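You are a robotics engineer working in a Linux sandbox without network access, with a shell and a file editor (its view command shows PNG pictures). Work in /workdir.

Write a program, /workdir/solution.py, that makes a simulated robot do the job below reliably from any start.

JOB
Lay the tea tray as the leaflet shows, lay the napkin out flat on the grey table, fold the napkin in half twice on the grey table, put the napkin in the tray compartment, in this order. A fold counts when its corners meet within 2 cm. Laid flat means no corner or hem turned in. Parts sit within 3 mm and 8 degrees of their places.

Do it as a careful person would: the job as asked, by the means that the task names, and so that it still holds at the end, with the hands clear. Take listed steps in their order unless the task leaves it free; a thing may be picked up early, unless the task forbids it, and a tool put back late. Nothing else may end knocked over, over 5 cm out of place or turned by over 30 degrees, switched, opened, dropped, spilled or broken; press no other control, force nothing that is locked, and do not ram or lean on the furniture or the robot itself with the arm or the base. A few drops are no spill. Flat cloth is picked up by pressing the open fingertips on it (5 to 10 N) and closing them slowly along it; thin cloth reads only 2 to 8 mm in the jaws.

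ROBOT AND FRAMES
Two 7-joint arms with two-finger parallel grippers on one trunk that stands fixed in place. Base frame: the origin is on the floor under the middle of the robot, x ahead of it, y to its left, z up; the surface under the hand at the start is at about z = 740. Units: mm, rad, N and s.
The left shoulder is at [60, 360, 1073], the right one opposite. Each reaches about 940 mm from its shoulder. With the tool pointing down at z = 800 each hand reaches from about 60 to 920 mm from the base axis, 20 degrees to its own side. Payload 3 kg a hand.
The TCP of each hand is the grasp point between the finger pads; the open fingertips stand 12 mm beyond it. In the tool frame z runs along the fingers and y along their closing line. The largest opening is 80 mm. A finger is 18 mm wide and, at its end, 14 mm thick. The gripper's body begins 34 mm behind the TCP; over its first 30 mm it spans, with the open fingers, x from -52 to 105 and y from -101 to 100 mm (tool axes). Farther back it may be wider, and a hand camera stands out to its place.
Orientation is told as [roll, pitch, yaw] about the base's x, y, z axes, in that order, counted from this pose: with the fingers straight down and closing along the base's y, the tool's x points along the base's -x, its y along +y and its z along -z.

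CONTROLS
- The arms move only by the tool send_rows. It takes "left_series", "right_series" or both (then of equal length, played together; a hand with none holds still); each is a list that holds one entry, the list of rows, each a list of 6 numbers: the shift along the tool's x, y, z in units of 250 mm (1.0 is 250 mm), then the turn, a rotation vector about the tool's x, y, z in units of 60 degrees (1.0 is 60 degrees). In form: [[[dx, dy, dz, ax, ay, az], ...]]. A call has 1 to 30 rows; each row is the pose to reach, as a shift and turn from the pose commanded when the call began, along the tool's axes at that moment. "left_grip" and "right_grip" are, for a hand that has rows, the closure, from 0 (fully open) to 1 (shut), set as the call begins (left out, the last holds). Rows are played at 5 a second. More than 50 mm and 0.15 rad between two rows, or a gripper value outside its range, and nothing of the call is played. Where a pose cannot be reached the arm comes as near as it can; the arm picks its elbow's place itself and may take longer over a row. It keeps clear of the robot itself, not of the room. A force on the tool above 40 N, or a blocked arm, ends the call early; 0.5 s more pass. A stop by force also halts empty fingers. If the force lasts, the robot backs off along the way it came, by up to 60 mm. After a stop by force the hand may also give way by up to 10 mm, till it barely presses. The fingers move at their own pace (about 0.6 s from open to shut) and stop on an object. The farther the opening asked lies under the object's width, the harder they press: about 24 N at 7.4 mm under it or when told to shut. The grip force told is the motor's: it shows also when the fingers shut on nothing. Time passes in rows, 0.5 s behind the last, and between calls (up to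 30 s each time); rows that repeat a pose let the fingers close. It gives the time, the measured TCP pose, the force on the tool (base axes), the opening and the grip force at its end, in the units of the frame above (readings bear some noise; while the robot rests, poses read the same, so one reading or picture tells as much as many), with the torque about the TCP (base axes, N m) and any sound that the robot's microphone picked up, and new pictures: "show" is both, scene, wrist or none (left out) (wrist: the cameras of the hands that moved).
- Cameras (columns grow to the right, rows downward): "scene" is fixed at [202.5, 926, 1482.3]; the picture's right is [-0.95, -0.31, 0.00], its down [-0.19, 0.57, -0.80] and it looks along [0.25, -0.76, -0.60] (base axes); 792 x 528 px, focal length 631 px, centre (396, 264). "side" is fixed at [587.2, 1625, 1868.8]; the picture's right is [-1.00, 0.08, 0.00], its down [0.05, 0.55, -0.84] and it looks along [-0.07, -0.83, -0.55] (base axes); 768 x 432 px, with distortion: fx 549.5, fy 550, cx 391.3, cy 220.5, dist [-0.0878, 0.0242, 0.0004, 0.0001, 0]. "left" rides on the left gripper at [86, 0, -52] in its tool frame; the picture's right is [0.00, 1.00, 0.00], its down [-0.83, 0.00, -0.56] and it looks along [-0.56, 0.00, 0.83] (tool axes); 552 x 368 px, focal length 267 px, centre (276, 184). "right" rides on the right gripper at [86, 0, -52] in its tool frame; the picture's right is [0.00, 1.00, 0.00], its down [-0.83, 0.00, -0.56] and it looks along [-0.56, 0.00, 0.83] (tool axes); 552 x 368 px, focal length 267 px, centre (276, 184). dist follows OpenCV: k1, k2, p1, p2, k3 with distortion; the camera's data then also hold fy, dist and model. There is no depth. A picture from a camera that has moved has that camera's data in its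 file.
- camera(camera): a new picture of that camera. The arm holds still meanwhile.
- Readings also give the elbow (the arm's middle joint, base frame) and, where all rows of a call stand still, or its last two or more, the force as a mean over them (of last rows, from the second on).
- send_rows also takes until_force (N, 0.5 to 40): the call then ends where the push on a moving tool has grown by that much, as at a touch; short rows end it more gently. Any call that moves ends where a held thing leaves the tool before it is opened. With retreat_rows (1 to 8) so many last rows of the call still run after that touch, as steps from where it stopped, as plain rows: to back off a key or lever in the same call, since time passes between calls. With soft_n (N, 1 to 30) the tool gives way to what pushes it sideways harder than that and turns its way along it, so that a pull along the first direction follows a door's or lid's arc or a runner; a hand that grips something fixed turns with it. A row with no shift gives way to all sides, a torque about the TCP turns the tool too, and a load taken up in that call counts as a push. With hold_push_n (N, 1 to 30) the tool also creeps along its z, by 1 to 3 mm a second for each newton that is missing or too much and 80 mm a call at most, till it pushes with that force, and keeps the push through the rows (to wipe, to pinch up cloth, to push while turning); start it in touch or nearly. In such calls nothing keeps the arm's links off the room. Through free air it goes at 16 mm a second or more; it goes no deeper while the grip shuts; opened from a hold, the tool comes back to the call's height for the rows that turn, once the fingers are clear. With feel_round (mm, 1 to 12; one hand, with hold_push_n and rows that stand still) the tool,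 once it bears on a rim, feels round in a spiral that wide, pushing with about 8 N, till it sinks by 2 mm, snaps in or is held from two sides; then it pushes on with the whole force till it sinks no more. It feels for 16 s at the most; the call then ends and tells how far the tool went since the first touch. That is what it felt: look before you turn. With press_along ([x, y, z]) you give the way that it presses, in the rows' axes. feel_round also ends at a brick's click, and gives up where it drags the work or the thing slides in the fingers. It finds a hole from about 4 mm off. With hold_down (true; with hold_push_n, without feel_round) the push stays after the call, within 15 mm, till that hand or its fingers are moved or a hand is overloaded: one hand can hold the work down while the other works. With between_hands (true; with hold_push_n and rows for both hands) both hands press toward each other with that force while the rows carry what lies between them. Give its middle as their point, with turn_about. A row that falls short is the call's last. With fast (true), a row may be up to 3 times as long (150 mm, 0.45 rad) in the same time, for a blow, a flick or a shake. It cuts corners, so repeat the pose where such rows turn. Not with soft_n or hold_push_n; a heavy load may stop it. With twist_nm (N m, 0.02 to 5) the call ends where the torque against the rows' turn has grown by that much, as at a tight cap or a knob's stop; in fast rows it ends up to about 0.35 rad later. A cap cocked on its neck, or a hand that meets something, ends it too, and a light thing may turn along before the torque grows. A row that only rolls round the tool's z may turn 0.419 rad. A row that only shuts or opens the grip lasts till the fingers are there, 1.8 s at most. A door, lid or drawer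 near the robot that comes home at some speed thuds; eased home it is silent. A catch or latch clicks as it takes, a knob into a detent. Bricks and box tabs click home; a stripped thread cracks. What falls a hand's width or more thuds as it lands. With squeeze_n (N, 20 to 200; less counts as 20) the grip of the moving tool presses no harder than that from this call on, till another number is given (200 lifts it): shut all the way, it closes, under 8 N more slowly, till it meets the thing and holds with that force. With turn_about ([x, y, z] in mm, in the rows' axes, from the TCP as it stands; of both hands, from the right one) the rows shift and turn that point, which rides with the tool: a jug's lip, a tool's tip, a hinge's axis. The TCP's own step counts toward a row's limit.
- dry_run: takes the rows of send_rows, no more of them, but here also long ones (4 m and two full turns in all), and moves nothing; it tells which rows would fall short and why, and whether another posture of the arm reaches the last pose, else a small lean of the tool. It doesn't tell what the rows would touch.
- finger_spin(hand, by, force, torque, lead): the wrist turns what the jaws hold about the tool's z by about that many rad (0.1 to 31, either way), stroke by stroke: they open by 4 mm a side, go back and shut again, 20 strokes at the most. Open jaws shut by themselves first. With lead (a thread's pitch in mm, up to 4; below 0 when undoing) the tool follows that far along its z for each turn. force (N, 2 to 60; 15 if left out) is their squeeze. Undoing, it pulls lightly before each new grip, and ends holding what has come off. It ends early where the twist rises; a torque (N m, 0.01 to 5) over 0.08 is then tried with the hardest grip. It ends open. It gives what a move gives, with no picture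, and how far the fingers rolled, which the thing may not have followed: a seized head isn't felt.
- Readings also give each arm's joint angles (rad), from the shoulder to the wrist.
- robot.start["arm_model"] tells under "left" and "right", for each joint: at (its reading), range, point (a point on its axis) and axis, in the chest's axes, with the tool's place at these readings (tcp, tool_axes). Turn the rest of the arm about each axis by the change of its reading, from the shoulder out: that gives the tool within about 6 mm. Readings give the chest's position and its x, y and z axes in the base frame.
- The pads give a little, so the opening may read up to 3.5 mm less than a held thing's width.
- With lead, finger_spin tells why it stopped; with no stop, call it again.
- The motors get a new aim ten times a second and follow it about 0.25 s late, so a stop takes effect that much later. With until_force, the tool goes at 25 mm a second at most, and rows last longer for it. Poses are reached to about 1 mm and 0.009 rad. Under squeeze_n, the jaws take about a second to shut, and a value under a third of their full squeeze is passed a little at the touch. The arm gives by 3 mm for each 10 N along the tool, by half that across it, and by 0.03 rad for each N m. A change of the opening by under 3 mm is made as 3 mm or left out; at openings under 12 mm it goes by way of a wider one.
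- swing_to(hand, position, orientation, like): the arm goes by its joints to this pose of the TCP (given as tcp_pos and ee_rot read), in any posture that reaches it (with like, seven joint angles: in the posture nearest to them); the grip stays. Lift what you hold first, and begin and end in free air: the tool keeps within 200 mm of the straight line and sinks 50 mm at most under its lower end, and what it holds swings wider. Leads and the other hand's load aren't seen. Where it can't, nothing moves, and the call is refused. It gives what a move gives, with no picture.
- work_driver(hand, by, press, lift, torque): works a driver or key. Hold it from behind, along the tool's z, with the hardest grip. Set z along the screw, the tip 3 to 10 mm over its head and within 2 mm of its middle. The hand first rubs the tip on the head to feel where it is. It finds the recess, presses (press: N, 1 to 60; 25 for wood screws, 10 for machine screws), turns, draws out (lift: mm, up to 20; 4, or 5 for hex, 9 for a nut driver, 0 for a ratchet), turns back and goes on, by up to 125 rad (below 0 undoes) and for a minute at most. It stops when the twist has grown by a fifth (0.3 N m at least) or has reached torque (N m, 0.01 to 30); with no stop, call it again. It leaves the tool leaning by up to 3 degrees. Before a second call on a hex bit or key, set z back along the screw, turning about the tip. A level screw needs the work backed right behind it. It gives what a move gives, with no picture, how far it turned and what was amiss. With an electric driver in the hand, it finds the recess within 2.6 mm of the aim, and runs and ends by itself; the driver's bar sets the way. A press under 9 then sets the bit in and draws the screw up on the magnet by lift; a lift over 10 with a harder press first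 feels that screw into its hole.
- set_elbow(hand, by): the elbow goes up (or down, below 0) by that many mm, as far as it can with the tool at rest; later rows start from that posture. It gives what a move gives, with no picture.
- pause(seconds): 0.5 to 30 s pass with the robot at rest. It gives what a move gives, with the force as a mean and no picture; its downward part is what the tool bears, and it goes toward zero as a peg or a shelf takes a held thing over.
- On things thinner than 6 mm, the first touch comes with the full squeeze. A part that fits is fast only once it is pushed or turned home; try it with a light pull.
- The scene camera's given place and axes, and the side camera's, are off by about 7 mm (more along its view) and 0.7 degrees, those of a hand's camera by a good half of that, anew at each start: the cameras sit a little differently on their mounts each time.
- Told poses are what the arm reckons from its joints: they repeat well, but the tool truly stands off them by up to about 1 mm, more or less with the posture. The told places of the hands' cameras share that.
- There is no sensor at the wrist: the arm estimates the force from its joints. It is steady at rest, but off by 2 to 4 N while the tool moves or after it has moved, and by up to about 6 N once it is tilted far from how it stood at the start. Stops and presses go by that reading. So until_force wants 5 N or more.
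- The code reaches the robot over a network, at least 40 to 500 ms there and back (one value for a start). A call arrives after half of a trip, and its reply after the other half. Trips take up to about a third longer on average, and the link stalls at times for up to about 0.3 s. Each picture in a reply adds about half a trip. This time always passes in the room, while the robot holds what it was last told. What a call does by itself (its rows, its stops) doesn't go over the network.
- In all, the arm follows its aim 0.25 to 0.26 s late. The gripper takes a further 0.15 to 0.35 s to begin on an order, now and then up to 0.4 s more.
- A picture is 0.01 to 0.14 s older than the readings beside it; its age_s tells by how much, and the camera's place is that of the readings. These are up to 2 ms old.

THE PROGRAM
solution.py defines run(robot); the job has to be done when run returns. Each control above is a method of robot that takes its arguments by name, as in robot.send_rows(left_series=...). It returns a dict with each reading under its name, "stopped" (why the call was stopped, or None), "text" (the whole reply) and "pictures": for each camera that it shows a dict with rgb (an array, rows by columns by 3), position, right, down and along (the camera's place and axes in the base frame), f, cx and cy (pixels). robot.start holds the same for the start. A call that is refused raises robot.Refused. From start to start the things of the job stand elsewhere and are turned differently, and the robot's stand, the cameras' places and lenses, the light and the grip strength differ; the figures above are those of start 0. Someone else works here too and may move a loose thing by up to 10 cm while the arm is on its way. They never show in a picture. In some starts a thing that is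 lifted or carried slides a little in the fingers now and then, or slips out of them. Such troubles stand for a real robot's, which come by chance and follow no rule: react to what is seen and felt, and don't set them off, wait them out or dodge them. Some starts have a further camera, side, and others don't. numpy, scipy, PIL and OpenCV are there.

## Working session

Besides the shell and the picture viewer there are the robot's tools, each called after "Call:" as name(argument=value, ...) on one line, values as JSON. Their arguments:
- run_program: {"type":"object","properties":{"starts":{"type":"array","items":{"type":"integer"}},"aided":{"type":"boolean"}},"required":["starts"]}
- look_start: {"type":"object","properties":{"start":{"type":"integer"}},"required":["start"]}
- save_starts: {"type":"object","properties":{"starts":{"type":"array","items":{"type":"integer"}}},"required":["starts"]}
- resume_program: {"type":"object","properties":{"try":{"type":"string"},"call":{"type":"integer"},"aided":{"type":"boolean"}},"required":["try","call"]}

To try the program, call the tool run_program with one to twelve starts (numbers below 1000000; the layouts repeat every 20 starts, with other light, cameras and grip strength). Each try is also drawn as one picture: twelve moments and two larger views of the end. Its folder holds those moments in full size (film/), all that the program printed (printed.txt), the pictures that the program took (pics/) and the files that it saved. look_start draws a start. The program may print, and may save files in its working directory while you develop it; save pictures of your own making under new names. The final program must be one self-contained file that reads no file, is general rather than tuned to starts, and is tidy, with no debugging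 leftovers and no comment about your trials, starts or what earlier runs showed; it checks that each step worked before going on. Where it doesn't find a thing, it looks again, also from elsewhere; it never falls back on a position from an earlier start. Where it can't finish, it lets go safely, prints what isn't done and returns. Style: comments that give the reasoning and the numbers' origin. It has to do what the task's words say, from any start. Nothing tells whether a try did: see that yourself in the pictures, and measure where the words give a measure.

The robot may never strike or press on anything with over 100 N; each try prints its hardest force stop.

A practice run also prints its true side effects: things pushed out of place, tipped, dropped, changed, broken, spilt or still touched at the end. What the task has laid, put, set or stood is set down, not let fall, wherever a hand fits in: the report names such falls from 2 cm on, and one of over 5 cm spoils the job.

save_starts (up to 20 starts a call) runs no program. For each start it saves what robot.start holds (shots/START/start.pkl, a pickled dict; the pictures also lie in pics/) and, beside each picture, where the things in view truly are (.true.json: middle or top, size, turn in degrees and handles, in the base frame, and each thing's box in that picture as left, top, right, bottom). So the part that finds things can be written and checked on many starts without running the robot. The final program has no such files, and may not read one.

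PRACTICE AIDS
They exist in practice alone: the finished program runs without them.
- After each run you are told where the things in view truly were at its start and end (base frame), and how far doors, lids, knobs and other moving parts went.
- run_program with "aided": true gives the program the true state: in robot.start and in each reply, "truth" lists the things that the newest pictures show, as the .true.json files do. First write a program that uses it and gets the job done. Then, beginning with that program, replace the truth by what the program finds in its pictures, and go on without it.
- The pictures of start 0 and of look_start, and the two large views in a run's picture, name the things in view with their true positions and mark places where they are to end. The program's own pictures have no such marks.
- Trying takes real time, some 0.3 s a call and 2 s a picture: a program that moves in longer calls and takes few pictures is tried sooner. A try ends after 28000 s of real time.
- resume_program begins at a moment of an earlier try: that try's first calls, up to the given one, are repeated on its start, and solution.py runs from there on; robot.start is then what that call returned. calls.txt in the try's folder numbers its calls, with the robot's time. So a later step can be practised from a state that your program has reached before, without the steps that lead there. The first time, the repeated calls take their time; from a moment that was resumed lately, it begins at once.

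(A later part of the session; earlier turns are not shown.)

```bash
cd /workdir && sed -n 1,232p src/cloth.py
```

```text
# ---------------------------------------------------------------- handling the napkin

# What a hand is to do on the table: touch `spot` with one of `yaws`, then go through `offsets`, turned by `twists`.
Task = namedtuple("Task", "spot yaws offsets twists")
PINCH_OPENING = 43.0
GATHERS, GRIP_AT = ((43, 29), (64, 30)), 11
ANY_YAW = np.radians(np.arange(0, 360, 30))
LOOKS = 36
SKEW = 8.0  # the most that the diagonals may differ: folded, the corners miss each other by half of that
# Hanging cloth is laid down through these points (ahead, height). They keep the hand 135 mm, half the
# napkin less what is in the fingers, from where the hem lands, so that the cloth is always drawn and never pushed.
FIRST_LANDING = [(-140, 165), (-80, 105), (40, 55), (70, 15)]
SWEEP = [(101, 11), (114, 4), (122, 1)]  # then the rear fingers lay the standing crease over
# Four plies land more evenly if they are trailed for longer, but that needs more room.
SECOND_LANDINGS = [(-190, 170), (-170, 135), (-20, 110), (80, 50), (105, 15)], [(-190, 170), (-85, 105), (20, 50), (45, 15)]
# In the compartment the hand goes back, which lays the short flap beyond the pinch out forward, and ahead again till the tail is taut.
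LOWERING, SETTLING = [(-75, 230), (-62, 85)], [(-10, 56), (4, 45), (18, 30), (6, 14), (-3, 6), (27, 5)]
TOWED = box(np.linspace(-70, 25, 5), np.linspace(-82, 82, 9))  # where the towed napkin is: ahead of the hand and beside it
OVER_RIM = 57.0  # the flap ahead of the pinch then clears the rim, while the tail, 65 mm long, still trails
BITE = 58  # half the largest opening, a finger, and 4 mm of cloth beyond it
# A tucked edge is led through these points (inward, height): up till a flap of 40 mm hangs free, down so that it trails, and back.
PEELING = vec((0, 0), (0, 30), (15, 75), (68, 34), (98, 18), (0, 12))
SQUEEZED = 138  # the folded napkin's length while its plies are pushed home; it springs back from that
PUSH, FIRM = 8.0, 15.0  # the task gives 5 to 10 N; to draw a fold evenly, each of the two fingertips needs that much
ARMS_APART = 28.0  # nearer than this, the robot stops its arms
PRESS_FROM = 345.0  # with the hand or the wrist nearer to the shoulder, a pressing arm bounces


def touching(spot, yaw, lean):
    """The tool's pose at which the fingertips just touch cloth on the table at `spot`."""
    R = attitude(yaw, lean)
    return drawn_back(Pose(at(spot, TABLE + 1.6 + 9 * abs(R[2, 0])), R), TIP)


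def hovering(hand, point, yaw, lean):
    """The same raised by the point's z; the higher it is, the more the hand may lean to stay within reach."""
    outward = unit((point - SHOULDER[hand])[:2])
    poses = [shifted(touching(point, yaw, lean + more * outward), point[2] * UP)
             for more in (0, -0.15, 0.15, -0.3, 0.3, -0.45) if abs(more) <= abs(point[2]) / (110 + 400 * norm(lean))]
    return next((pose for pose in poses if comfort(hand, pose) > 0.15), poses[0])


def fingertips(pose):
    return drawn_back(pose, -TIP).p[:2]


def swung(arm, angle):
    """How far the end of a level arm moves as the arm turns."""
    return at((np.cos(angle) - 1) * arm + np.sin(angle) * across(arm), 0)


def stroke(spot, shift, yaws=ANY_YAW, twist=0.0, height=0.0):
    return Task(spot, yaws, at(np.linspace(0 * shift, shift, 4), height), np.linspace(0, twist, 4))


def quarter_turn(spot, middle, sense):
    """Round `middle`, by way of the table's front: there the napkin's corners have room to swing out."""
    angles = np.linspace(0, sense * np.pi / 2, 7)
    return Task(spot, ANY_YAW, vec(*(swung(spot - middle, angle) - vec(50 * np.sin(2 * abs(angle)), 0, 0) for angle in angles)), angles)


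def facing(way):
    """The two yaws at which the fingers close across `way`."""
    return bearing(way) + vec(0, np.pi)


def hoist(spots, lead, twist, goal, landing, rise=165):
    """Tasks that lift cloth held at `spots`, turn it by `twist` on the way to `goal`, and lay it down there.

    lead: the way, before that turn, in which the hands go as they lay it down.
    """
    middle, way = spots.mean(0), heading(bearing(lead) + twist)
    down = [goal - at(middle, TABLE) + at(ahead * way, height) for ahead, height in landing]
    offsets = vec(0 * UP, 30 * UP, *np.linspace(rise * UP, down[0], 4), *down[1:])
    turns = twist * np.clip((np.arange(len(offsets)) - 2) / 3, 0, 1)
    return [Task(spot, facing(across(lead)), offsets + [swung(spot - middle, angle) for angle in turns], turns) for spot in spots]


class Cloth:
    def __init__(self, room):
        self.room = room
        self.place = self.sheet = self.board_home = None
        self.spine = None  # the way in which the second crease looks
        self.apart = ARMS_APART  # for the second fold
        self.doubts = {}  # by the number of folds: what was not found as exact as the task asks

    def choose_place(self, with_board=True):
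        """Chooses a clear square for the napkin, not too near either shoulder nor too far, and gives the room round it."""
        room, middles = self.room, self.room.chart.points[::2, ::2].reshape(-1, 2)
        hems = middles[:, None] + np.vstack([np.linspace(*ends, 22) for _, _, ends in sides(vec(1, 1) * NAPKIN / 2)])[:, :2]
        things = [(room.tray, TRAY_HALF), (room.leaflet, LEAFLET_HALF)] + with_board * [(room.board, BOARD_HALF)]
        margin = np.min([outside(*thing, hems) for thing in things] + [-outside(room.table, TABLE_HALF, hems)], (0, 2))
        reach = norm(hems[:, :, None] - vec(*SHOULDER.values())[:, :2])
        best = np.argmax(np.minimum(margin, 25) + 0.1 * np.minimum(margin, 50) - 0.02 * reach.max((1, 2))
                         + 0.2 * np.minimum(reach.min((1, 2)), PRESS_FROM) - np.maximum(reach.max((1, 2)), 1000))
        self.place = middles[best]
        dbg("PLACE", self.place, margin[best])
        return margin[best]

    def look(self):
        """The napkin from four places: what stands up hides something else from each."""
        room, views, front = self.room, [], self.room.table.p[0] - TABLE_HALF[0]
        for x in (min(self.place[0] - 180, front + 70), min(self.place[0] + 50, 560)):
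            tilt = np.arctan2(self.place[0] + 45 - x, 370)  # aimed beyond the middle, which puts the fingers beyond the far hem
            if not views:  # the picture reaches 0.6 rad below its middle, and has to take in the table's front edge
                tilt = min(tilt, 0.6 - np.arctan2(x - front + 15, 370))
            aim = vec(x + 370 * np.tan(tilt), self.place[1], TABLE)
            poses = {hand: max((eye_pose(aim + vec(0, aside * SIDE[hand], 0), 370 / np.cos(tilt), tilt=tilt)
                                for aside in (175, 205, 235)), key=lambda pose: min(comfort(hand, pose), 0.2)) for hand in HANDS}
            room.move({hand: [pose, pose] for hand, pose in poses.items()}) if views else self.go(poses, 80)
            views += [room.look(hand) for hand in HANDS]
        self.sheet = Sheet(views, self.place)
        dbg(seen(self.sheet))
        return self.sheet

    def go(self, goals, opening):
        """Both hands through free air, in the order that keeps the arms farthest apart; one may have to step aside first."""
        room = self.room
        goals = {hand: goals.get(hand, LOOKOUT[hand]) for hand in HANDS}

        def crowding(legs):
            poses, total = {hand: room.pose(hand) for hand in HANDS}, 0
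            for hand, goal in legs:
                for poses[hand] in between(hand, poses[hand], goal, (0.2, 0.4, 0.6, 0.8)):
                    total += 10 + max(100 - arm_gap(poses, 80), 0) ** 2
                poses[hand] = goal
            return total

        plans = [[*aside, (hand, goals[hand]), (other, goals[other])]
                 for hand, other in OTHER.items() for aside in ([], [(other, LOOKOUT[other])])]
        for hand, goal in min(plans, key=crowding):
            room.go(hand, goal, opening=opening)

    def postures(self, hand, task, opening, lean, obstacles):
        """The ways in which a hand can do a task, each with its merit: upright and at ease is best."""
        pitches = vec(0, 0.13, -0.13, 0.28, -0.28, -0.36, 0.5)  # farther back, the camera meets the table
        for yaw, pitch in itertools.product(task.yaws, pitches[abs(pitches) <= lean]):
            path = [hovering(hand, at(task.spot, 0) + offset, angle, pitch * heading(angle))
                    for offset, angle in zip(task.offsets, yaw + task.twists)]
            pressing = [drawn_back(pose, back).p for pose, offset in zip(path, task.offsets) if not offset[2] for back in (0, 170)]
            if any(norm((point - SHOULDER[hand])[:2]) < PRESS_FROM for point in pressing):
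                continue
            ease = min(comfort(hand, pose) for pose in path + [shifted(path[k], 137 * UP) for k in (0, -1)])
            if ease > 0 and (room := min(clearance(pose, opening, obstacles) for pose in path)) > 6:
                yield min(ease, 0.7) + min(room, 20) / 20 - 4 * pitch ** 2 - 0.05 * yaw_and_lean(hand, path[1])[2], path

    def stance(self, tasks, opening, leans=(0.5, 0.5), apart=ARMS_APART, mind_board=True):
        """For one or two tasks, the hands that do them and their paths; None if the arms cannot.

        leans: how far the left and the right hand may lean.
        """
        plans, obstacles = [], self.room.obstacles("napkin")
        if mind_board:
            obstacles = np.vstack([obstacles, apply(self.room.board, at(grid(BOARD_HALF, 8), BOARD_TOP))])
        for hands in itertools.permutations(HANDS, len(tasks)):
            options = [list(self.postures(hand, task, opening, leans[HANDS.index(hand)], obstacles)) for hand, task in zip(hands, tasks)]
            if len(tasks) == 1:
                plans += [(merit, {hands[0]: path}) for merit, path in sorted(options[0], key=first)[-8:]
                          if all(arm_gap({**LOOKOUT, hands[0]: pose}, opening) > apart for pose in path)]
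            elif all(options):
                # Camera and wrist turn away from the other hand, by more and more till the arms are clear.
                aways = [at(unit(way * unit(tasks[0].spot - tasks[1].spot) + vec(0, 0.7 * SIDE[hand])), 0) for hand, way in zip(hands, (1, -1))]
                for urges in itertools.product((0.2, 1.2, 2.6, 12), repeat=2):
                    chosen = [max(own, key=lambda option: option[0] + away @ option[1][1].R @ vec(0.2, 0, -urge))
                              for own, away, urge in zip(options, aways, urges)]
                    paths = {hand: path for hand, (_, path) in zip(hands, chosen)}
                    gap = min(arm_gap(dict(zip(hands, poses)), opening) for poses in zip(*paths.values()))
                    crossed = max(right.p[1] - left.p[1] for left, right in zip(paths[LEFT], paths[RIGHT]))
                    if gap > apart and crossed < 170:  # farther crossed, the forearms meet
                        plans.append((sum(map(first, chosen)) + min(gap, 60) / 100, paths))
        return best_of(plans) if plans else None

    def approach(self, paths, opening):
        """To 4 mm above the start of the paths; the fingers get a second to set themselves."""
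        self.go({hand: shifted(path[0], 85 * UP) for hand, path in paths.items()}, None)
        if not self.room.move({hand: [shifted(path[0], z * UP) for z in (85, 85, 85, 25, 4)] for hand, path in paths.items()}, opening=opening):
            raise Failed("the hands do not get down to the napkin")

    def press(self, paths, push):
        room = self.room
        room.move({hand: shifted(path[0], -2 * UP) for hand, path in paths.items()}, step=2)
        if max(room.force(hand)[2] for hand in paths) > 25:  # 2 mm into the table make 6 N
            raise Failed("something is in the way of the hand")
        for _ in range(3):
            room.rest(paths, 3, hold_push_n=push)
            if all(room.force(hand)[2] > push - 2.5 for hand in paths):
                break

    def gather(self, paths, opening, push):
        for _ in range(3):  # a bounce of the arm halts the fingers part of the way
            self.press(paths, push)
            if self.room.rest(paths, 2, opening=opening, hold_push_n=push):
                break

    def pinch(self, paths, opening, push=PUSH):
        self.approach(paths, opening)
        self.gather(paths, 0, push)

    def pinch_double(self, paths):
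        """Takes up two plies, one within the other. Shut at one go, the fingers would crumple the lower ply or lose it."""
        room = self.room
        for wide, narrow in GATHERS:  # the first stroke creases both plies, the second raises the crease
            room.rest(paths, 3, opening=wide)
            self.gather(paths, narrow, FIRM)
            room.move({hand: [shifted(room.pose(hand), z * UP) for z in (2, 4, 6, 9, 14)] for hand in paths})
        room.move({hand: [shifted(path[0], GRIP_AT * UP)] * 2 for hand, path in paths.items()})
        room.rest(paths, 4, opening=0)

    def rise(self):
        """Slowly off the cloth, so that the arm does not spring aside as it is relieved."""
        room = self.room
        if low := {hand: room.pose(hand) for hand in HANDS if room.pose(hand).p[2] < TABLE + 80}:
            room.move({hand: [shifted(pose, z * UP) for z in (1, 2, 3, 4, 6, 15, 45, 90)] for hand, pose in low.items()})

    def attempt(self, action, *arguments):
        """An action whose outcome the next look will tell."""
        try:
            action(*arguments)
        except Failed as failure:
            dbg("FAILED", failure)
            pass
        self.rise()

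    def withdraw(self):
        if self.room.board:  # without the survey, the hands have not left the free air
            self.rise()
            self.go({}, 80)

    # ------------------------------------------------------------ making room
```

```bash
cd /workdir && sed -n 233,651p src/cloth.py; cat src/job.py
```

```text
    def clear_tray(self):
        """Draws the heap aside if part of it lies on the tray, in the way of the tea set."""
        tray = self.room.tray
        self.choose_place(with_board=False)
        for _ in range(4):
            sheet = self.look()
            gaps = outside(tray, TRAY_HALF, sheet.outline)
            dbg("CLEAR", gaps.min())
            spots = sheet.chart.points[(sheet.depth > 12) & (outside(tray, TRAY_HALF, sheet.chart.points) > 40)]
            if gaps.min() > 0 or not len(spots):
                return
            spot = spots[norm(spots - sheet.outline[gaps.argmin()]).argmin()]
            if paths := self.stance([stroke(spot, (45 - gaps.min()) * unit(self.place - tray.p[:2]))], 0):
                self.attempt(self.drag, paths, 0)

    def make_room(self):
        """Pushes the emptied board aside if the napkin, with a finger's width round it, has no room otherwise."""
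        if self.choose_place() < 20:
            self.choose_place(with_board=False)
            board = self.board_home = self.room.board
            way = board.R[:, 1] * np.sign(board.R[:2, 1] @ (board.p[:2] - self.place))
            square = self.place + grid(vec(1, 1) * NAPKIN / 2, 10)[:, :2]
            self.push_board(board.p + way * next(
                (by for by in range(10, 140, 5) if outside(shifted(board, by * way), BOARD_HALF, square).min() > 30), 140))

    def push_board(self, goal):
        """By the middle of a long side, with the fingers far apart so that it does not turn."""
        room, board = self.room, self.room.board
        way = board.R[:2, 1] * np.sign(board.R[:, 1] @ (goal - board.p))
        start, end = (point[:2] - (BOARD_HALF[1] + 9 + gap) * way for point, gap in ((board.p, 10), (goal, 0)))
        if paths := self.stance([stroke(start, end - start, facing(way), height=1)], 80, mind_board=False):
            [(hand, path)] = paths.items()
            self.approach(paths, 80)
            room.move({hand: [path[0], path[-1]]}, step=5, until_force=15)
            expected = shifted(board, at(way * ((fingertips(room.pose(hand)) - start) @ way - 10), 0))
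            room.shift([hand], at(-5 * way, 0))
            self.rise()
            room.board = fit(room.look_round(hand, expected.p, 270), expected, board_edges, LEVEL, (9, 6, 3))
            dbg("BOARD", goal, expected.p, off("board", room.board))

    def return_board(self):
        for _ in range(3):
            if not self.board_home or norm(self.room.board.p - self.board_home.p) < 15:
                return
            self.push_board(self.board_home.p)
        if norm(self.room.board.p - self.board_home.p) > 45:  # the task allows 50
            raise Failed("the board is not back in its place")

    # ------------------------------------------------------------ laying it flat

    def slide(self, paths, step):
        """Slides the cloth under the fingertips, which grip it far better than the table does."""
        room = self.room
        for slower in (1, 2, 3, 3):  # an arm that digs in is stopped, and goes on from there
            if room.move({hand: [Pose(at(pose.p, room.pose(hand).p[2]), pose.R) for pose in path] for hand, path in paths.items()},
                         step / slower, hold_push_n=6) or not room.reading["stopped"]:
                return
            paths = self.remainder(paths)

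    def remainder(self, paths):
        passed = min(np.argmin([norm(pose.p - self.room.pose(hand).p) for pose in path]) for hand, path in paths.items())
        return {hand: path[passed + 1:] or path[-1:] for hand, path in paths.items()}

    def drag(self, paths, opening):
        self.approach(paths, opening)
        self.press(paths, 6)
        self.slide({hand: path[1:] for hand, path in paths.items()}, 12)

    def scrape(self, paths, opening):
        """Over the table's edge, where a flap drops from under the cloth, and back, which opens it."""
        [path] = paths.values()
        self.drag(paths, opening)
        self.room.rest(paths, 4, hold_push_n=6)
        self.slide({hand: [shifted(path[-1], vec(40, 0, 0))] for hand in paths}, 6)
        # Pushed any farther the cloth would crumple, so it is towed the rest of the way by its far part.
        way = (path[0].p - path[-1].p)[:2]
        spots = [self.sheet.foothold(fingertips(path[0]) + vec(ahead, 0), 45) - way for ahead in (230, 190, 150)]
        tows = (self.stance([stroke(spot, way - vec(10, 0), yaws)], opening) for yaws in (facing(way), ANY_YAW) for spot in spots)
        if tow := next(filter(None, tows), None):
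            self.rise()
            self.drag(tow, opening)

    def skim(self, paths, opening):
        """Strokes outward just above the cloth, which catches only what stands up from it."""
        self.approach(paths, opening)
        self.room.move({hand: [path[0], path[0], path[-1]] for hand, path in paths.items()}, step=6)

    def tweak(self, paths, opening):
        """Pinches up a ridge across a fold, which makes a small flap spring out, and spreads the ridge again."""
        self.pinch(paths, opening)
        self.room.move({hand: [shifted(path[0], z * UP) for z in (25, 25, 4, 1, -1)] for hand, path in paths.items()}, step=10)
        self.room.rest(paths, 3, opening=opening)

    def unfurl(self, paths, opening):
        """Peels a folded edge back till the flap beneath it lies outward, and brings the edge back low."""
        self.pinch(paths, opening)
        self.carry({hand: path[:-1] for hand, path in paths.items()}, opening)
        dbg(pic(self.room, max(paths), 'peel'))
        self.room.move({hand: path[-1] for hand, path in paths.items()}, step=15)
        self.smooth({hand: path[0] for hand, path in paths.items()}, opening)

    def pulls(self, sheet):
        """Ways to pull one or two corners toward their places: see spread()."""
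        tips, inward, sure = map(np.array, zip(*sheet.handles))
        wanted = self.place + DIAGONALS * NAPKIN / 2 - tips
        # A corner is pulled outward, to within 50 degrees: dragged more sideways, it goes under the rest.
        outward = bearing(tips - sheet.middle)
        ways = heading(outward + np.clip(wrap(bearing(wanted) - outward), -0.9, 0.9))
        buried = sure * np.maximum(165 - norm(tips - sheet.middle), 0)  # close to the heap, it would be covered next
        steps = ways * np.clip(np.sum(wanted * ways, 1), buried, 100)[:, None]
        for which in [*itertools.combinations(range(4), 1), *itertools.combinations(range(4), 2)]:
            which = list(which)
            for share in (1, 0.5):
                shifts, gain = np.zeros((4, 2)), 0
                shifts[which] = share * steps[which]
                if len(which) == 2:
                    (a, b), (new_a, new_b) = tips[which], (tips + shifts)[which]
                    now, then, along = norm(b - a), norm(new_b - new_a), unit(new_b - new_a)
                    # Less cloth lies between corners that are only folds, and a taut diagonal draws up a ridge.
                    doubt = np.sum(1 - sure[which])
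                    full = NAPKIN * 2 ** 0.5 - 10 - 35 * doubt if which[1] - which[0] == 2 else NAPKIN + 6 - 20 * doubt
                    span = min(max(then, now + 30), now + 150, max(full, now))
                    slack = abs(span - then) / 2
                    slide = np.clip((wanted - shifts)[which].mean(0) @ along, -slack, slack)
                    shifts[which] += along * (slide + vec(-0.5, 0.5) * (span - then))[:, None]
                    gain = span - now
                gain += 0.3 * np.sum(norm(wanted) - norm(wanted - shifts)) + 5 * share * buried[which].sum()
                new = tips + shifts
                twists = wrap(bearing(unit(np.roll(new, 1, 0) - new) + unit(np.roll(new, -1, 0) - new)) - bearing(inward))
                twists = np.clip(twists, -norm(shifts) / 70, norm(shifts) / 70)
                yield gain, self.drag, tuple(which), [stroke(sheet.foothold(tips[k]), shifts[k], twist=twists[k]) for k in which], 0

    def tows(self, sheet):
        """Ways to draw it back from the table's edge by its far part: see spread()."""
        far, way = sheet.tips[[0, 3]], vec(np.clip(self.place[0] + NAPKIN / 2 - sheet.outline[:, 0].max(), 20, 200), 0)
        for inset in (0, 0.25, 0.5):
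            spots = far + inset * (sheet.middle - far)
            for held in (spots, [spots.mean(0)]):
                yield 50 + 5 * way[0] + len(held) - inset, self.drag, "tow", [stroke(sheet.foothold(spot), way) for spot in held], 0

    def remedies(self, sheet, flaws, stalled):
        """Ways to mend the worst flaw of each corner and side: see spread().

        Pictures hardly tell a pleat from a flap on top or one beneath, so the remedies for all three take turns.
        """
        table = self.room.table
        if abs(sheet.skew) > SKEW:
            ends = sheet.tips[int(sheet.skew > 0)::2]
            for insets in ((20, 20), (60, 60), (100, 100), (190, 40), (40, 190)):
                yield min(abs(sheet.skew), 20) - sum(insets) / 200, self.drag, "square", [
                    stroke(sheet.foothold(end - inset * way), way * min(abs(sheet.skew) / 4 + 3, 14))
                    for end, way, inset in zip(ends, unit(ends - ends[::-1]), insets)], 0
        for part in range(8):
            own = [flaw for flaw in flaws if round(bearing(flaw.spot - sheet.middle) / (np.pi / 4)) % 8 == part]
            if not own:
                continue
            most = max(flaw.width for flaw in own)
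            # Where a pleat is deepest it may cover the hem, and the finger would pin it; then its shallower end has to do.
            for share, depth in ((1, 12), (0.65, 3), (0.35, 3)) if most > 5 else ():
                _, width, spot, outward = min(own, key=lambda flaw: abs(flaw.width - share * most))
                ends = spot, spot - (NAPKIN - width) * outward
                yield 10 * share + most / 2, self.drag, ("pleat", abs(outward).argmax(), share), [
                    stroke(sheet.foothold(end, depth), way * outward * np.clip(width / 2 + 5, 5, 25)) for end, way in zip(ends, (1, -1))], 0
            hem, _, spot, outward = max(own, key=first)
            way = unit(spot - sheet.middle)
            # A hem turned in by a whole pitch looks right, but the corners at its ends do not.
            sure = max(corner.sure for corner, diagonal in zip(sheet.handles, DIAGONALS) if diagonal @ heading(part * np.pi / 4) > 0.5)
            hem = max(hem, (1 - sure) * min(most, 40) * (stalled > 2))
            if hem <= 7:
                continue
            yield 15 + hem / 2, self.skim, part, [stroke(sheet.foothold(spot - 40 * outward), 70 * outward, facing(outward), height=3)], 0
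            yield 8 + hem / 2, self.tweak, part, [stroke(sheet.foothold(spot, 28), 0 * way, facing(way))], PINCH_OPENING
            if most > 15:
                _, _, edge, normal = max(own, key=lambda flaw: flaw.width)
                yield hem / 2 + min(most, 40) / 3, self.unfurl, part, [Task(
                    sheet.foothold(edge, 28), facing(across(normal)), PEELING @ vec(at(-normal, 0), UP), np.zeros(len(PEELING)))], PINCH_OPENING
            if way[0] < -0.55:
                grip = vec(spot[0] + 65, 0.3 * spot[1] + 0.7 * sheet.middle[1])
                to_edge = local(table, at(grip, TABLE))[0] + TABLE_HALF[0]
                yield 25 + hem / 2, self.scrape, part, [stroke(grip, vec(15 - to_edge, 0), facing(vec(1, 0)))], 80
            elif sheet.spread > 0.78:
                sense = np.sign(way[1])
                for radii in ((160, -160), (130, -160), (160, -130), (130, -130), (95, -130), (130, -95), (0,)):
                    yield min(stalled, 10) * hem / 6, self.drag, "turn", [
                        quarter_turn(sheet.middle + radius * heading(sense * np.pi / 4), sheet.middle, sense) for radius in radii], 60

    def spread(self):
        """Does the most promising thing, looks again, and so on till the napkin lies flat in its place.

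        A choice is: its gain (about the mm of cloth it may win), its action, what it is aimed at, its tasks and the opening.
        """
        tried, best, stalled, flat = Counter(), 0, 0, 0
        self.doubts = {}
        for left in reversed(range(LOOKS)):
            sheet = self.look()
            flaws = list(sheet.flaws())
            dbg("FLAWS", [(int(f.hem), int(f.width), *f.spot.astype(int).tolist()) for f in sorted(flaws, key=lambda f: -max(f[:2]))[:12:4]], len(flaws))
            astray = norm(self.place + DIAGONALS * NAPKIN / 2 - sheet.tips).max()
            dbg("STATE skew", sheet.skew, "astray", astray, "stalled", stalled)
            # A hem that only curls up cannot be pressed flat, and takes up to 10 mm; one that is turned in takes 13 or more.
            missing = max((max(flaw.hem, flaw.width - 2) for flaw in flaws), default=0)
            if sheet.spread > 0.98 and missing <= min(7 + stalled / 2, 10.5):
                if astray < 30 + stalled and abs(sheet.skew) < SKEW + 3 * tried[self.drag, "square"] + 2 * flat:
                    return sheet
                flat += 1
            if not left:
                break
            better = sheet.spread > best + 0.015
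            best, stalled = max(sheet.spread, best), max(stalled + 1 - max(sheet.spread - best, 0) / 0.02, 0)
            choices = [(gain * 0.85 ** min(stalled, 6), *rest) for gain, *rest in self.pulls(sheet)]
            if outside(self.room.table, TABLE_HALF, sheet.outline).max() > -12:  # what hangs down cannot be judged
                choices += self.tows(sheet)
            elif sheet.spread > max(0.8 - 0.04 * stalled, 0.6):
                choices += self.remedies(sheet, flaws, stalled)
            # What has been tried yields to the other choices for a while, and for longer if it has not helped.
            tried = Counter({key: count * (0.6 if key[0] == self.drag and better else 0.9) for key, count in tried.items()})
            for gain, action, aim, tasks, opening in sorted(choices, key=lambda choice: -choice[0] * 0.35 ** tried[choice[1:3]]):
                if paths := self.stance(tasks, opening):
                    break
                dbg("  nostance", action.__name__, aim, gain)
            else:
                break
            dbg("DO", action.__name__, aim, gain, list(paths), [(t.spot.round().tolist(), t.offsets[-1, :2].round().tolist()) for t in tasks])
            tried[action, aim] += 1.4
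            self.attempt(action, paths, opening)
        if sheet.spread < 0.95:
            raise Failed("the napkin does not lie flat")
        self.doubts[0] = "a hem of the napkin stayed turned in"
        return sheet

    # ------------------------------------------------------------ folding

    def carry(self, paths, opening):
        """Takes the pinched cloth along the paths; if a hand has missed it, puts it back as it was."""
        room = self.room
        room.move({hand: path[1] for hand, path in paths.items()}, step=15)
        if min(room.width(hand) for hand in paths) < 0.8:
            self.smooth({hand: path[0] for hand, path in paths.items()}, opening)
            raise Failed("the fingers have missed the napkin")
        dbg(pic(room, max(paths), 'lift'))
        room.move({hand: path[2] for hand, path in paths.items()}, step=20)
        dbg(pic(room, max(paths), 'hang'))
        if not room.move({hand: path[3:] for hand, path in paths.items()}, step=20):
            room.move(self.remainder(paths), step=20, until_force=10)

    def smooth(self, poses, opening):
        """Undoes a pinch: the fingers press the cloth down and spread it as they open."""
        self.room.move({hand: [shifted(pose, z * UP) for z in (8, 6, 4, 2, 0)] for hand, pose in poses.items()}, step=15)
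        self.room.rest(poses, 4, hold_push_n=FIRM)
        self.room.rest(poses, 6, opening=opening, hold_push_n=FIRM)

    def first_fold(self, sheet):
        """Lifts the cloth by the ends of the fold, so that its halves hang together, and lays it down trailing.

        The hands work close together only side by side, so for the second fold the cloth is turned as it hangs.
        """
        line = sheet.mirror_line(2)
        lead, insets = across(line[1] - line[0]), (0, 35, 70)
        # Beside the tea set or under its shoulder a hand has to move in from the hem.
        for a, b, twist, back, aside in itertools.product(insets, insets, (-1.1, -1.16, -0.9), (20, 55), (40, 15, 60, -10)):
            # A little nearer than its place, or its far end would meet the leaflet, but not under the left shoulder.
            goal = vec(max(self.place[0] - back, 465), self.place[1] - aside)
            # For the next fold the right hand will stand up to 72 mm behind the goal, and the left wrist 145 mm ahead of it.
            way = heading(bearing(lead) + twist)
            right, wrist = touching(goal - 72 * way, bearing(way), (0, 0)), goal + 145 * way
            if clearance(right, 64, self.room.obstacles("napkin")) < 6 or norm(wrist - SHOULDER[LEFT][:2]) < PRESS_FROM:
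                continue
            if paths := self.stance(hoist(line[[a, -1 - b]], lead, twist, at(goal, TABLE), FIRST_LANDING + SWEEP), PINCH_OPENING):
                break
        else:
            raise Failed("the hands cannot get at the fold")
        dbg("FOLD 1 lean", [round(norm(yaw_and_lean(h, paths[h][0])[1]), 2) for h in HANDS], twist, a, b, back, aside)
        self.pinch(paths, PINCH_OPENING, FIRM)
        dbg(shut(self.room, paths, line[0], lead))
        self.carry({hand: path[:-len(SWEEP)] for hand, path in paths.items()}, PINCH_OPENING)
        dbg(setattr(SPY, 'lead', heading(bearing(lead) + twist)))
        self.room.rest(paths, 2, opening=30)
        self.room.move({hand: path[-len(SWEEP):] + path[-1:] for hand, path in paths.items()}, step=5)
        # Between the hands the crease may still stand, just where the next pinch comes.
        middle = np.mean([fingertips(path[-1]) for path in paths.values()], 0)
        if paths := self.stance([stroke(middle - 100 * way, 90 * way, facing(way), height=3)], 30):
            self.rise()
            self.skim(paths, 30)

    def plan_second(self, ends):
        """Paths for the second fold. The right hand is at the open hems, where a leaning finger may miss the lower ply."""
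        lead = across(unit(ends[1] - ends[0]))
        twist = wrap(bearing(self.spine) - bearing(lead))
        for lean, landing, aside, back in itertools.product((0, 0.13, 0.28), SECOND_LANDINGS, (50, 0), (20, 50)):
            goal = vec(max(self.place[0] - back, 440), self.place[1] - np.clip(self.place[1], -aside, aside), TABLE)
            if paths := self.stance(hoist(ends + lead, lead, twist, goal, landing), GATHERS[-1][0], (0.5, lean), self.apart):
                return paths
        return None

    def second_fold(self, sheet):
        """As the first, and laid down toward the robot, which leaves the napkin's four corners at the far right."""
        room, edges, self.spine = self.room, np.roll(sheet.tips, -1, 0) - sheet.tips, -self.room.leaflet.R[:2, 0]
        line = sheet.fold_line(np.argmax(edges[:, 0] * norm(edges)))
        if not (paths := self.plan_second(line[[0, -1]])):
            raise Failed("the hands cannot get at the fold")
        dbg("FOLD 2 lean", [round(norm(yaw_and_lean(h, paths[h][0])[1]), 2) for h in HANDS], "len", len(line))
        try:
            self.approach(paths, PINCH_OPENING)
        except Failed:
            self.apart = arm_gap({hand: path[0] for hand, path in paths.items()}, PINCH_OPENING) + 8
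            raise
        self.pinch_double(paths)
        dbg(shut(self.room, paths, line[0], across(line[1] - line[0])))
        self.carry(paths, GATHERS[-1][0])
        dbg(setattr(SPY, 'lead', -room.leaflet.R[:2, 0]))
        dbg(pic(room, RIGHT, 'down'))
        room.rest(paths, 3, opening=60)
        self.rise()
        self.knock_up(self.look())

    def knock_up(self, sheet):
        """The inner plies come out longer. One hand backs the spine while the other pushes them home."""
        room, (spine, way), (tail, _) = self.room, sheet.side(self.spine), sheet.side(-self.spine)
        if sheet.excess(2) == np.inf:
            return
        for aside in (42, 12):  # by preference toward the open hems, where the corners are
            tasks = [stroke(start + aside * across(way), end - start, facing(way))
                     for start, end in ((spine + 19 * way, spine + 9 * way), (tail - 19 * way, spine - (SQUEEZED + 9) * way))]
            if paths := self.stance(tasks, 30):
                break
        else:
            dbg("KNOCK nostance")
            return
        dbg("KNOCK", aside, [round(norm(yaw_and_lean(h, paths[h][0])[1]), 2) for h in paths], norm(spine - tail))
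        self.approach(paths, 30)
        room.move({hand: shifted(path[0], -3 * UP) for hand, path in paths.items()}, step=1.5)
        room.rest(paths, 3)
        # The fingers have to pass just clear of the table; the arm gives by 0.3 mm for each newton.
        levels = {hand: room.pose(hand).p[2] + 0.3 * (room.force(hand)[2] - 2.5) for hand in paths}
        room.move({hand: [Pose(at(path[k].p, levels[hand]), path[k].R) for k in (0, -1, -1, 0)] for hand, path in paths.items()}, step=3)

    def berths(self):
        """Places and ways to lie in the compartment. Headed for the tea set, the hand has to come between teapot and cup."""
        tray = self.room.tray
        return [(apply(tray, COMPARTMENT + vec(*aside, 0)), tray.R[:2, :2] @ way)
                for aside, way in (((0, 0), (1, 0)), ((0, 0), (-1, 0)), ((12, 0), (0, -1)), ((15, -6), (0, 1)))]

    def tows_to_tray(self, crease, lead):
        """Tasks that tow the folded napkin by a crease round the tea set and over the rim, each with its cost."""
        room, spot, shares = self.room, crease - BITE * lead, np.linspace(0, 1, 25)
        obstacles = room.obstacles("napkin")
        tall = cKDTree(obstacles[obstacles[:, 2] > TABLE + TRAY_RIM + 1, :2])
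        for (goal, way), out, into in itertools.product(self.berths(), *[(250, 400, 550, 700, 850, 1050)] * 2):
            settled = [goal - at(spot, TABLE) + at(by * way, height) for by, height in SETTLING]
            curve = CubicHermiteSpline((0, 1), (spot, spot + settled[0][:2]), (out * lead, into * way))
            points, ahead = curve(shares), unit(curve(shares, 1))
            twists, steps = np.unwrap(bearing(ahead)) - bearing(ahead[0]), norm(np.diff(points, axis=0))
            cloth = points[:, None] + TOWED @ np.stack([ahead, across(ahead)], 1)
            raised = np.maximum.accumulate(outside(room.tray, TRAY_HALF, cloth).min(1) < 35)
            sharpest = np.max(abs(np.diff(twists)) / steps)  # in too sharp a turn its inner side would be pushed backward
            if sharpest < 1 / 70 and tall.query(cloth)[0].min() > 8 and outside(room.table, TABLE_HALF, points).max() < 30:
                yield steps.sum() / 200 + 200 * sharpest + np.ptp(twists), Task(
                    spot, facing(across(lead)), vec(0 * UP, *at(points - spot, np.where(raised, OVER_RIM, 25)), *settled),
                    np.pad(twists, (1, len(settled)), "edge"))

    def plan_tow(self, sheet, turns):
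        """The best tow after the napkin is turned by one of these angles: that angle and the paths. None if there is none."""
        (crease, lead), middle = sheet.side(self.spine), sheet.frame.mean(0)
        tows = sorted(((cost, angle, task) for angle, way in zip(turns, heading(bearing(lead) + turns))
                       for cost, task in self.tows_to_tray(middle + norm(crease - middle) * way, way)), key=first)
        return next(((angle, paths) for _, angle, task in tows[:30] if (paths := self.stance([task], 80, (0.13, 0.13)))), None)

    def plan_lift(self, crease, lead):
        """Paths that carry it over the tea set, hanging by a crease, and turn it least."""
        for goal, way in sorted(self.berths(), key=lambda berth: -berth[1] @ lead):
            tasks = hoist((crease - BITE * lead)[None], lead, wrap(bearing(way) - bearing(lead)), goal, LOWERING + SETTLING, LOWERING[0][1])
            if paths := self.stance(tasks, 80, (0.13, 0.13)):
                return paths
        raise Failed("no hand gets from the napkin to the compartment")

    def stow(self, sheet):
        """Hanging free, its plies fan out. So it is turned on the table and towed by its spine, wherever there is a way."""
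        if tow := self.plan_tow(sheet, np.arange(0, 2.5, 0.3)):
            if paths := self.stance([stroke(sheet.frame.mean(0), vec(0, 0), twist=tow[0])], 80, (0.13, 0.13)):
                self.spine = heading(bearing(self.spine) + tow[0])
                dbg("SWIVEL", tow[0], setattr(SPY, 'lead', self.spine))
                self.attempt(self.drag, paths, 80)
                sheet = self.look()
            tow = self.plan_tow(sheet, vec(0)) or self.plan_tow(sheet, vec(-0.1, 0.1))
        paths = tow[1] if tow else self.plan_lift(*sheet.side(-across(self.spine)))
        [(hand, path)] = paths.items()
        dbg("STOW", bool(tow), hand, fingertips(path[0]), fingertips(path[-1]))
        self.pinch(paths, 80, FIRM)
        self.carry(paths, 80)
        dbg(setattr(SPY, 'lead', (path[-1].R @ path[0].R.T)[:2, :2] @ SPY.lead), pic(self.room, hand, 'xdown'))
        self.smooth({hand: shifted(path[-1], -SETTLING[-1][1] * UP)}, 80)
        dbg(pic(self.room, hand, 'xopen'))

    def stowed(self):
        room, middle = self.room, apply(self.room.tray, COMPARTMENT)
        try:
            self.go({}, 80)
            sheet = Sheet(room.look_round(RIGHT, middle, 250), middle[:2], middle[2])
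        except Failed:
            return False
        dbg(seen(sheet, 2), 'SIZE', sheet.size)
        beyond = outside(Pose(middle, room.tray.R), COMPARTMENT_HALF, np.vstack([sheet.middle, sheet.outline]))
        if beyond[0] < 0 and (beyond.max() > 2 * TRAY_WALL or sheet.excess(2) > 20):
            self.doubts[3] = "the napkin does not lie neatly in the compartment"
        return beyond[0] < 0

    def fold_and_stow(self):
        """Takes the step that the napkin's shape calls for; if it has lost its shape, it is laid flat anew."""
        steps, folds, sheet = (self.first_fold, self.second_fold, self.stow), 0, None
        for _ in range(8):
            self.attempt(steps[folds], sheet if folds else self.spread())
            if folds == 2 and self.stowed():
                return
            sheet = self.look()
            folds = next((count for count in (folds + 1, folds) if count in FOLDED and sheet.excess(count) < np.inf), 0)
            dbg("SHAPE", folds, sheet.size, sheet.mask.sum() / sheet.size.prod())
            if folds and sheet.excess(folds) > 20:
                self.doubts[folds] = f"the corners of fold {folds} are over 2 cm apart"
        raise Failed(("the napkin is not folded", "the napkin is folded only once", "the napkin is not in the compartment")[folds])


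# ---------------------------------------------------------------- the job


def work(room, tea_set, cloth):
    room.survey()
    room.overview()
    cloth.clear_tray()
    tea_set.lay()
    dbg("STAGE laid", SPY.n)
    cloth.make_room()
    cloth.fold_and_stow()
    tea_set.look_over()


def run(robot):
    room = Room(robot)
    tea_set, cloth = TeaSet(room), Cloth(room)
    # However far the work gets, the hands then set down what they hold, put the board back and get clear.
    for step in (lambda: work(room, tea_set, cloth), tea_set.put_aside, cloth.return_board, cloth.withdraw):
        try:
            step()
        except (Failed, robot.Refused) as failure:
            dbg("GIVEUP", failure)
            print("Not done, nor what comes after it:", failure)
    for doubt in cloth.doubts.values():
        print("Not done exactly:", doubt)
```

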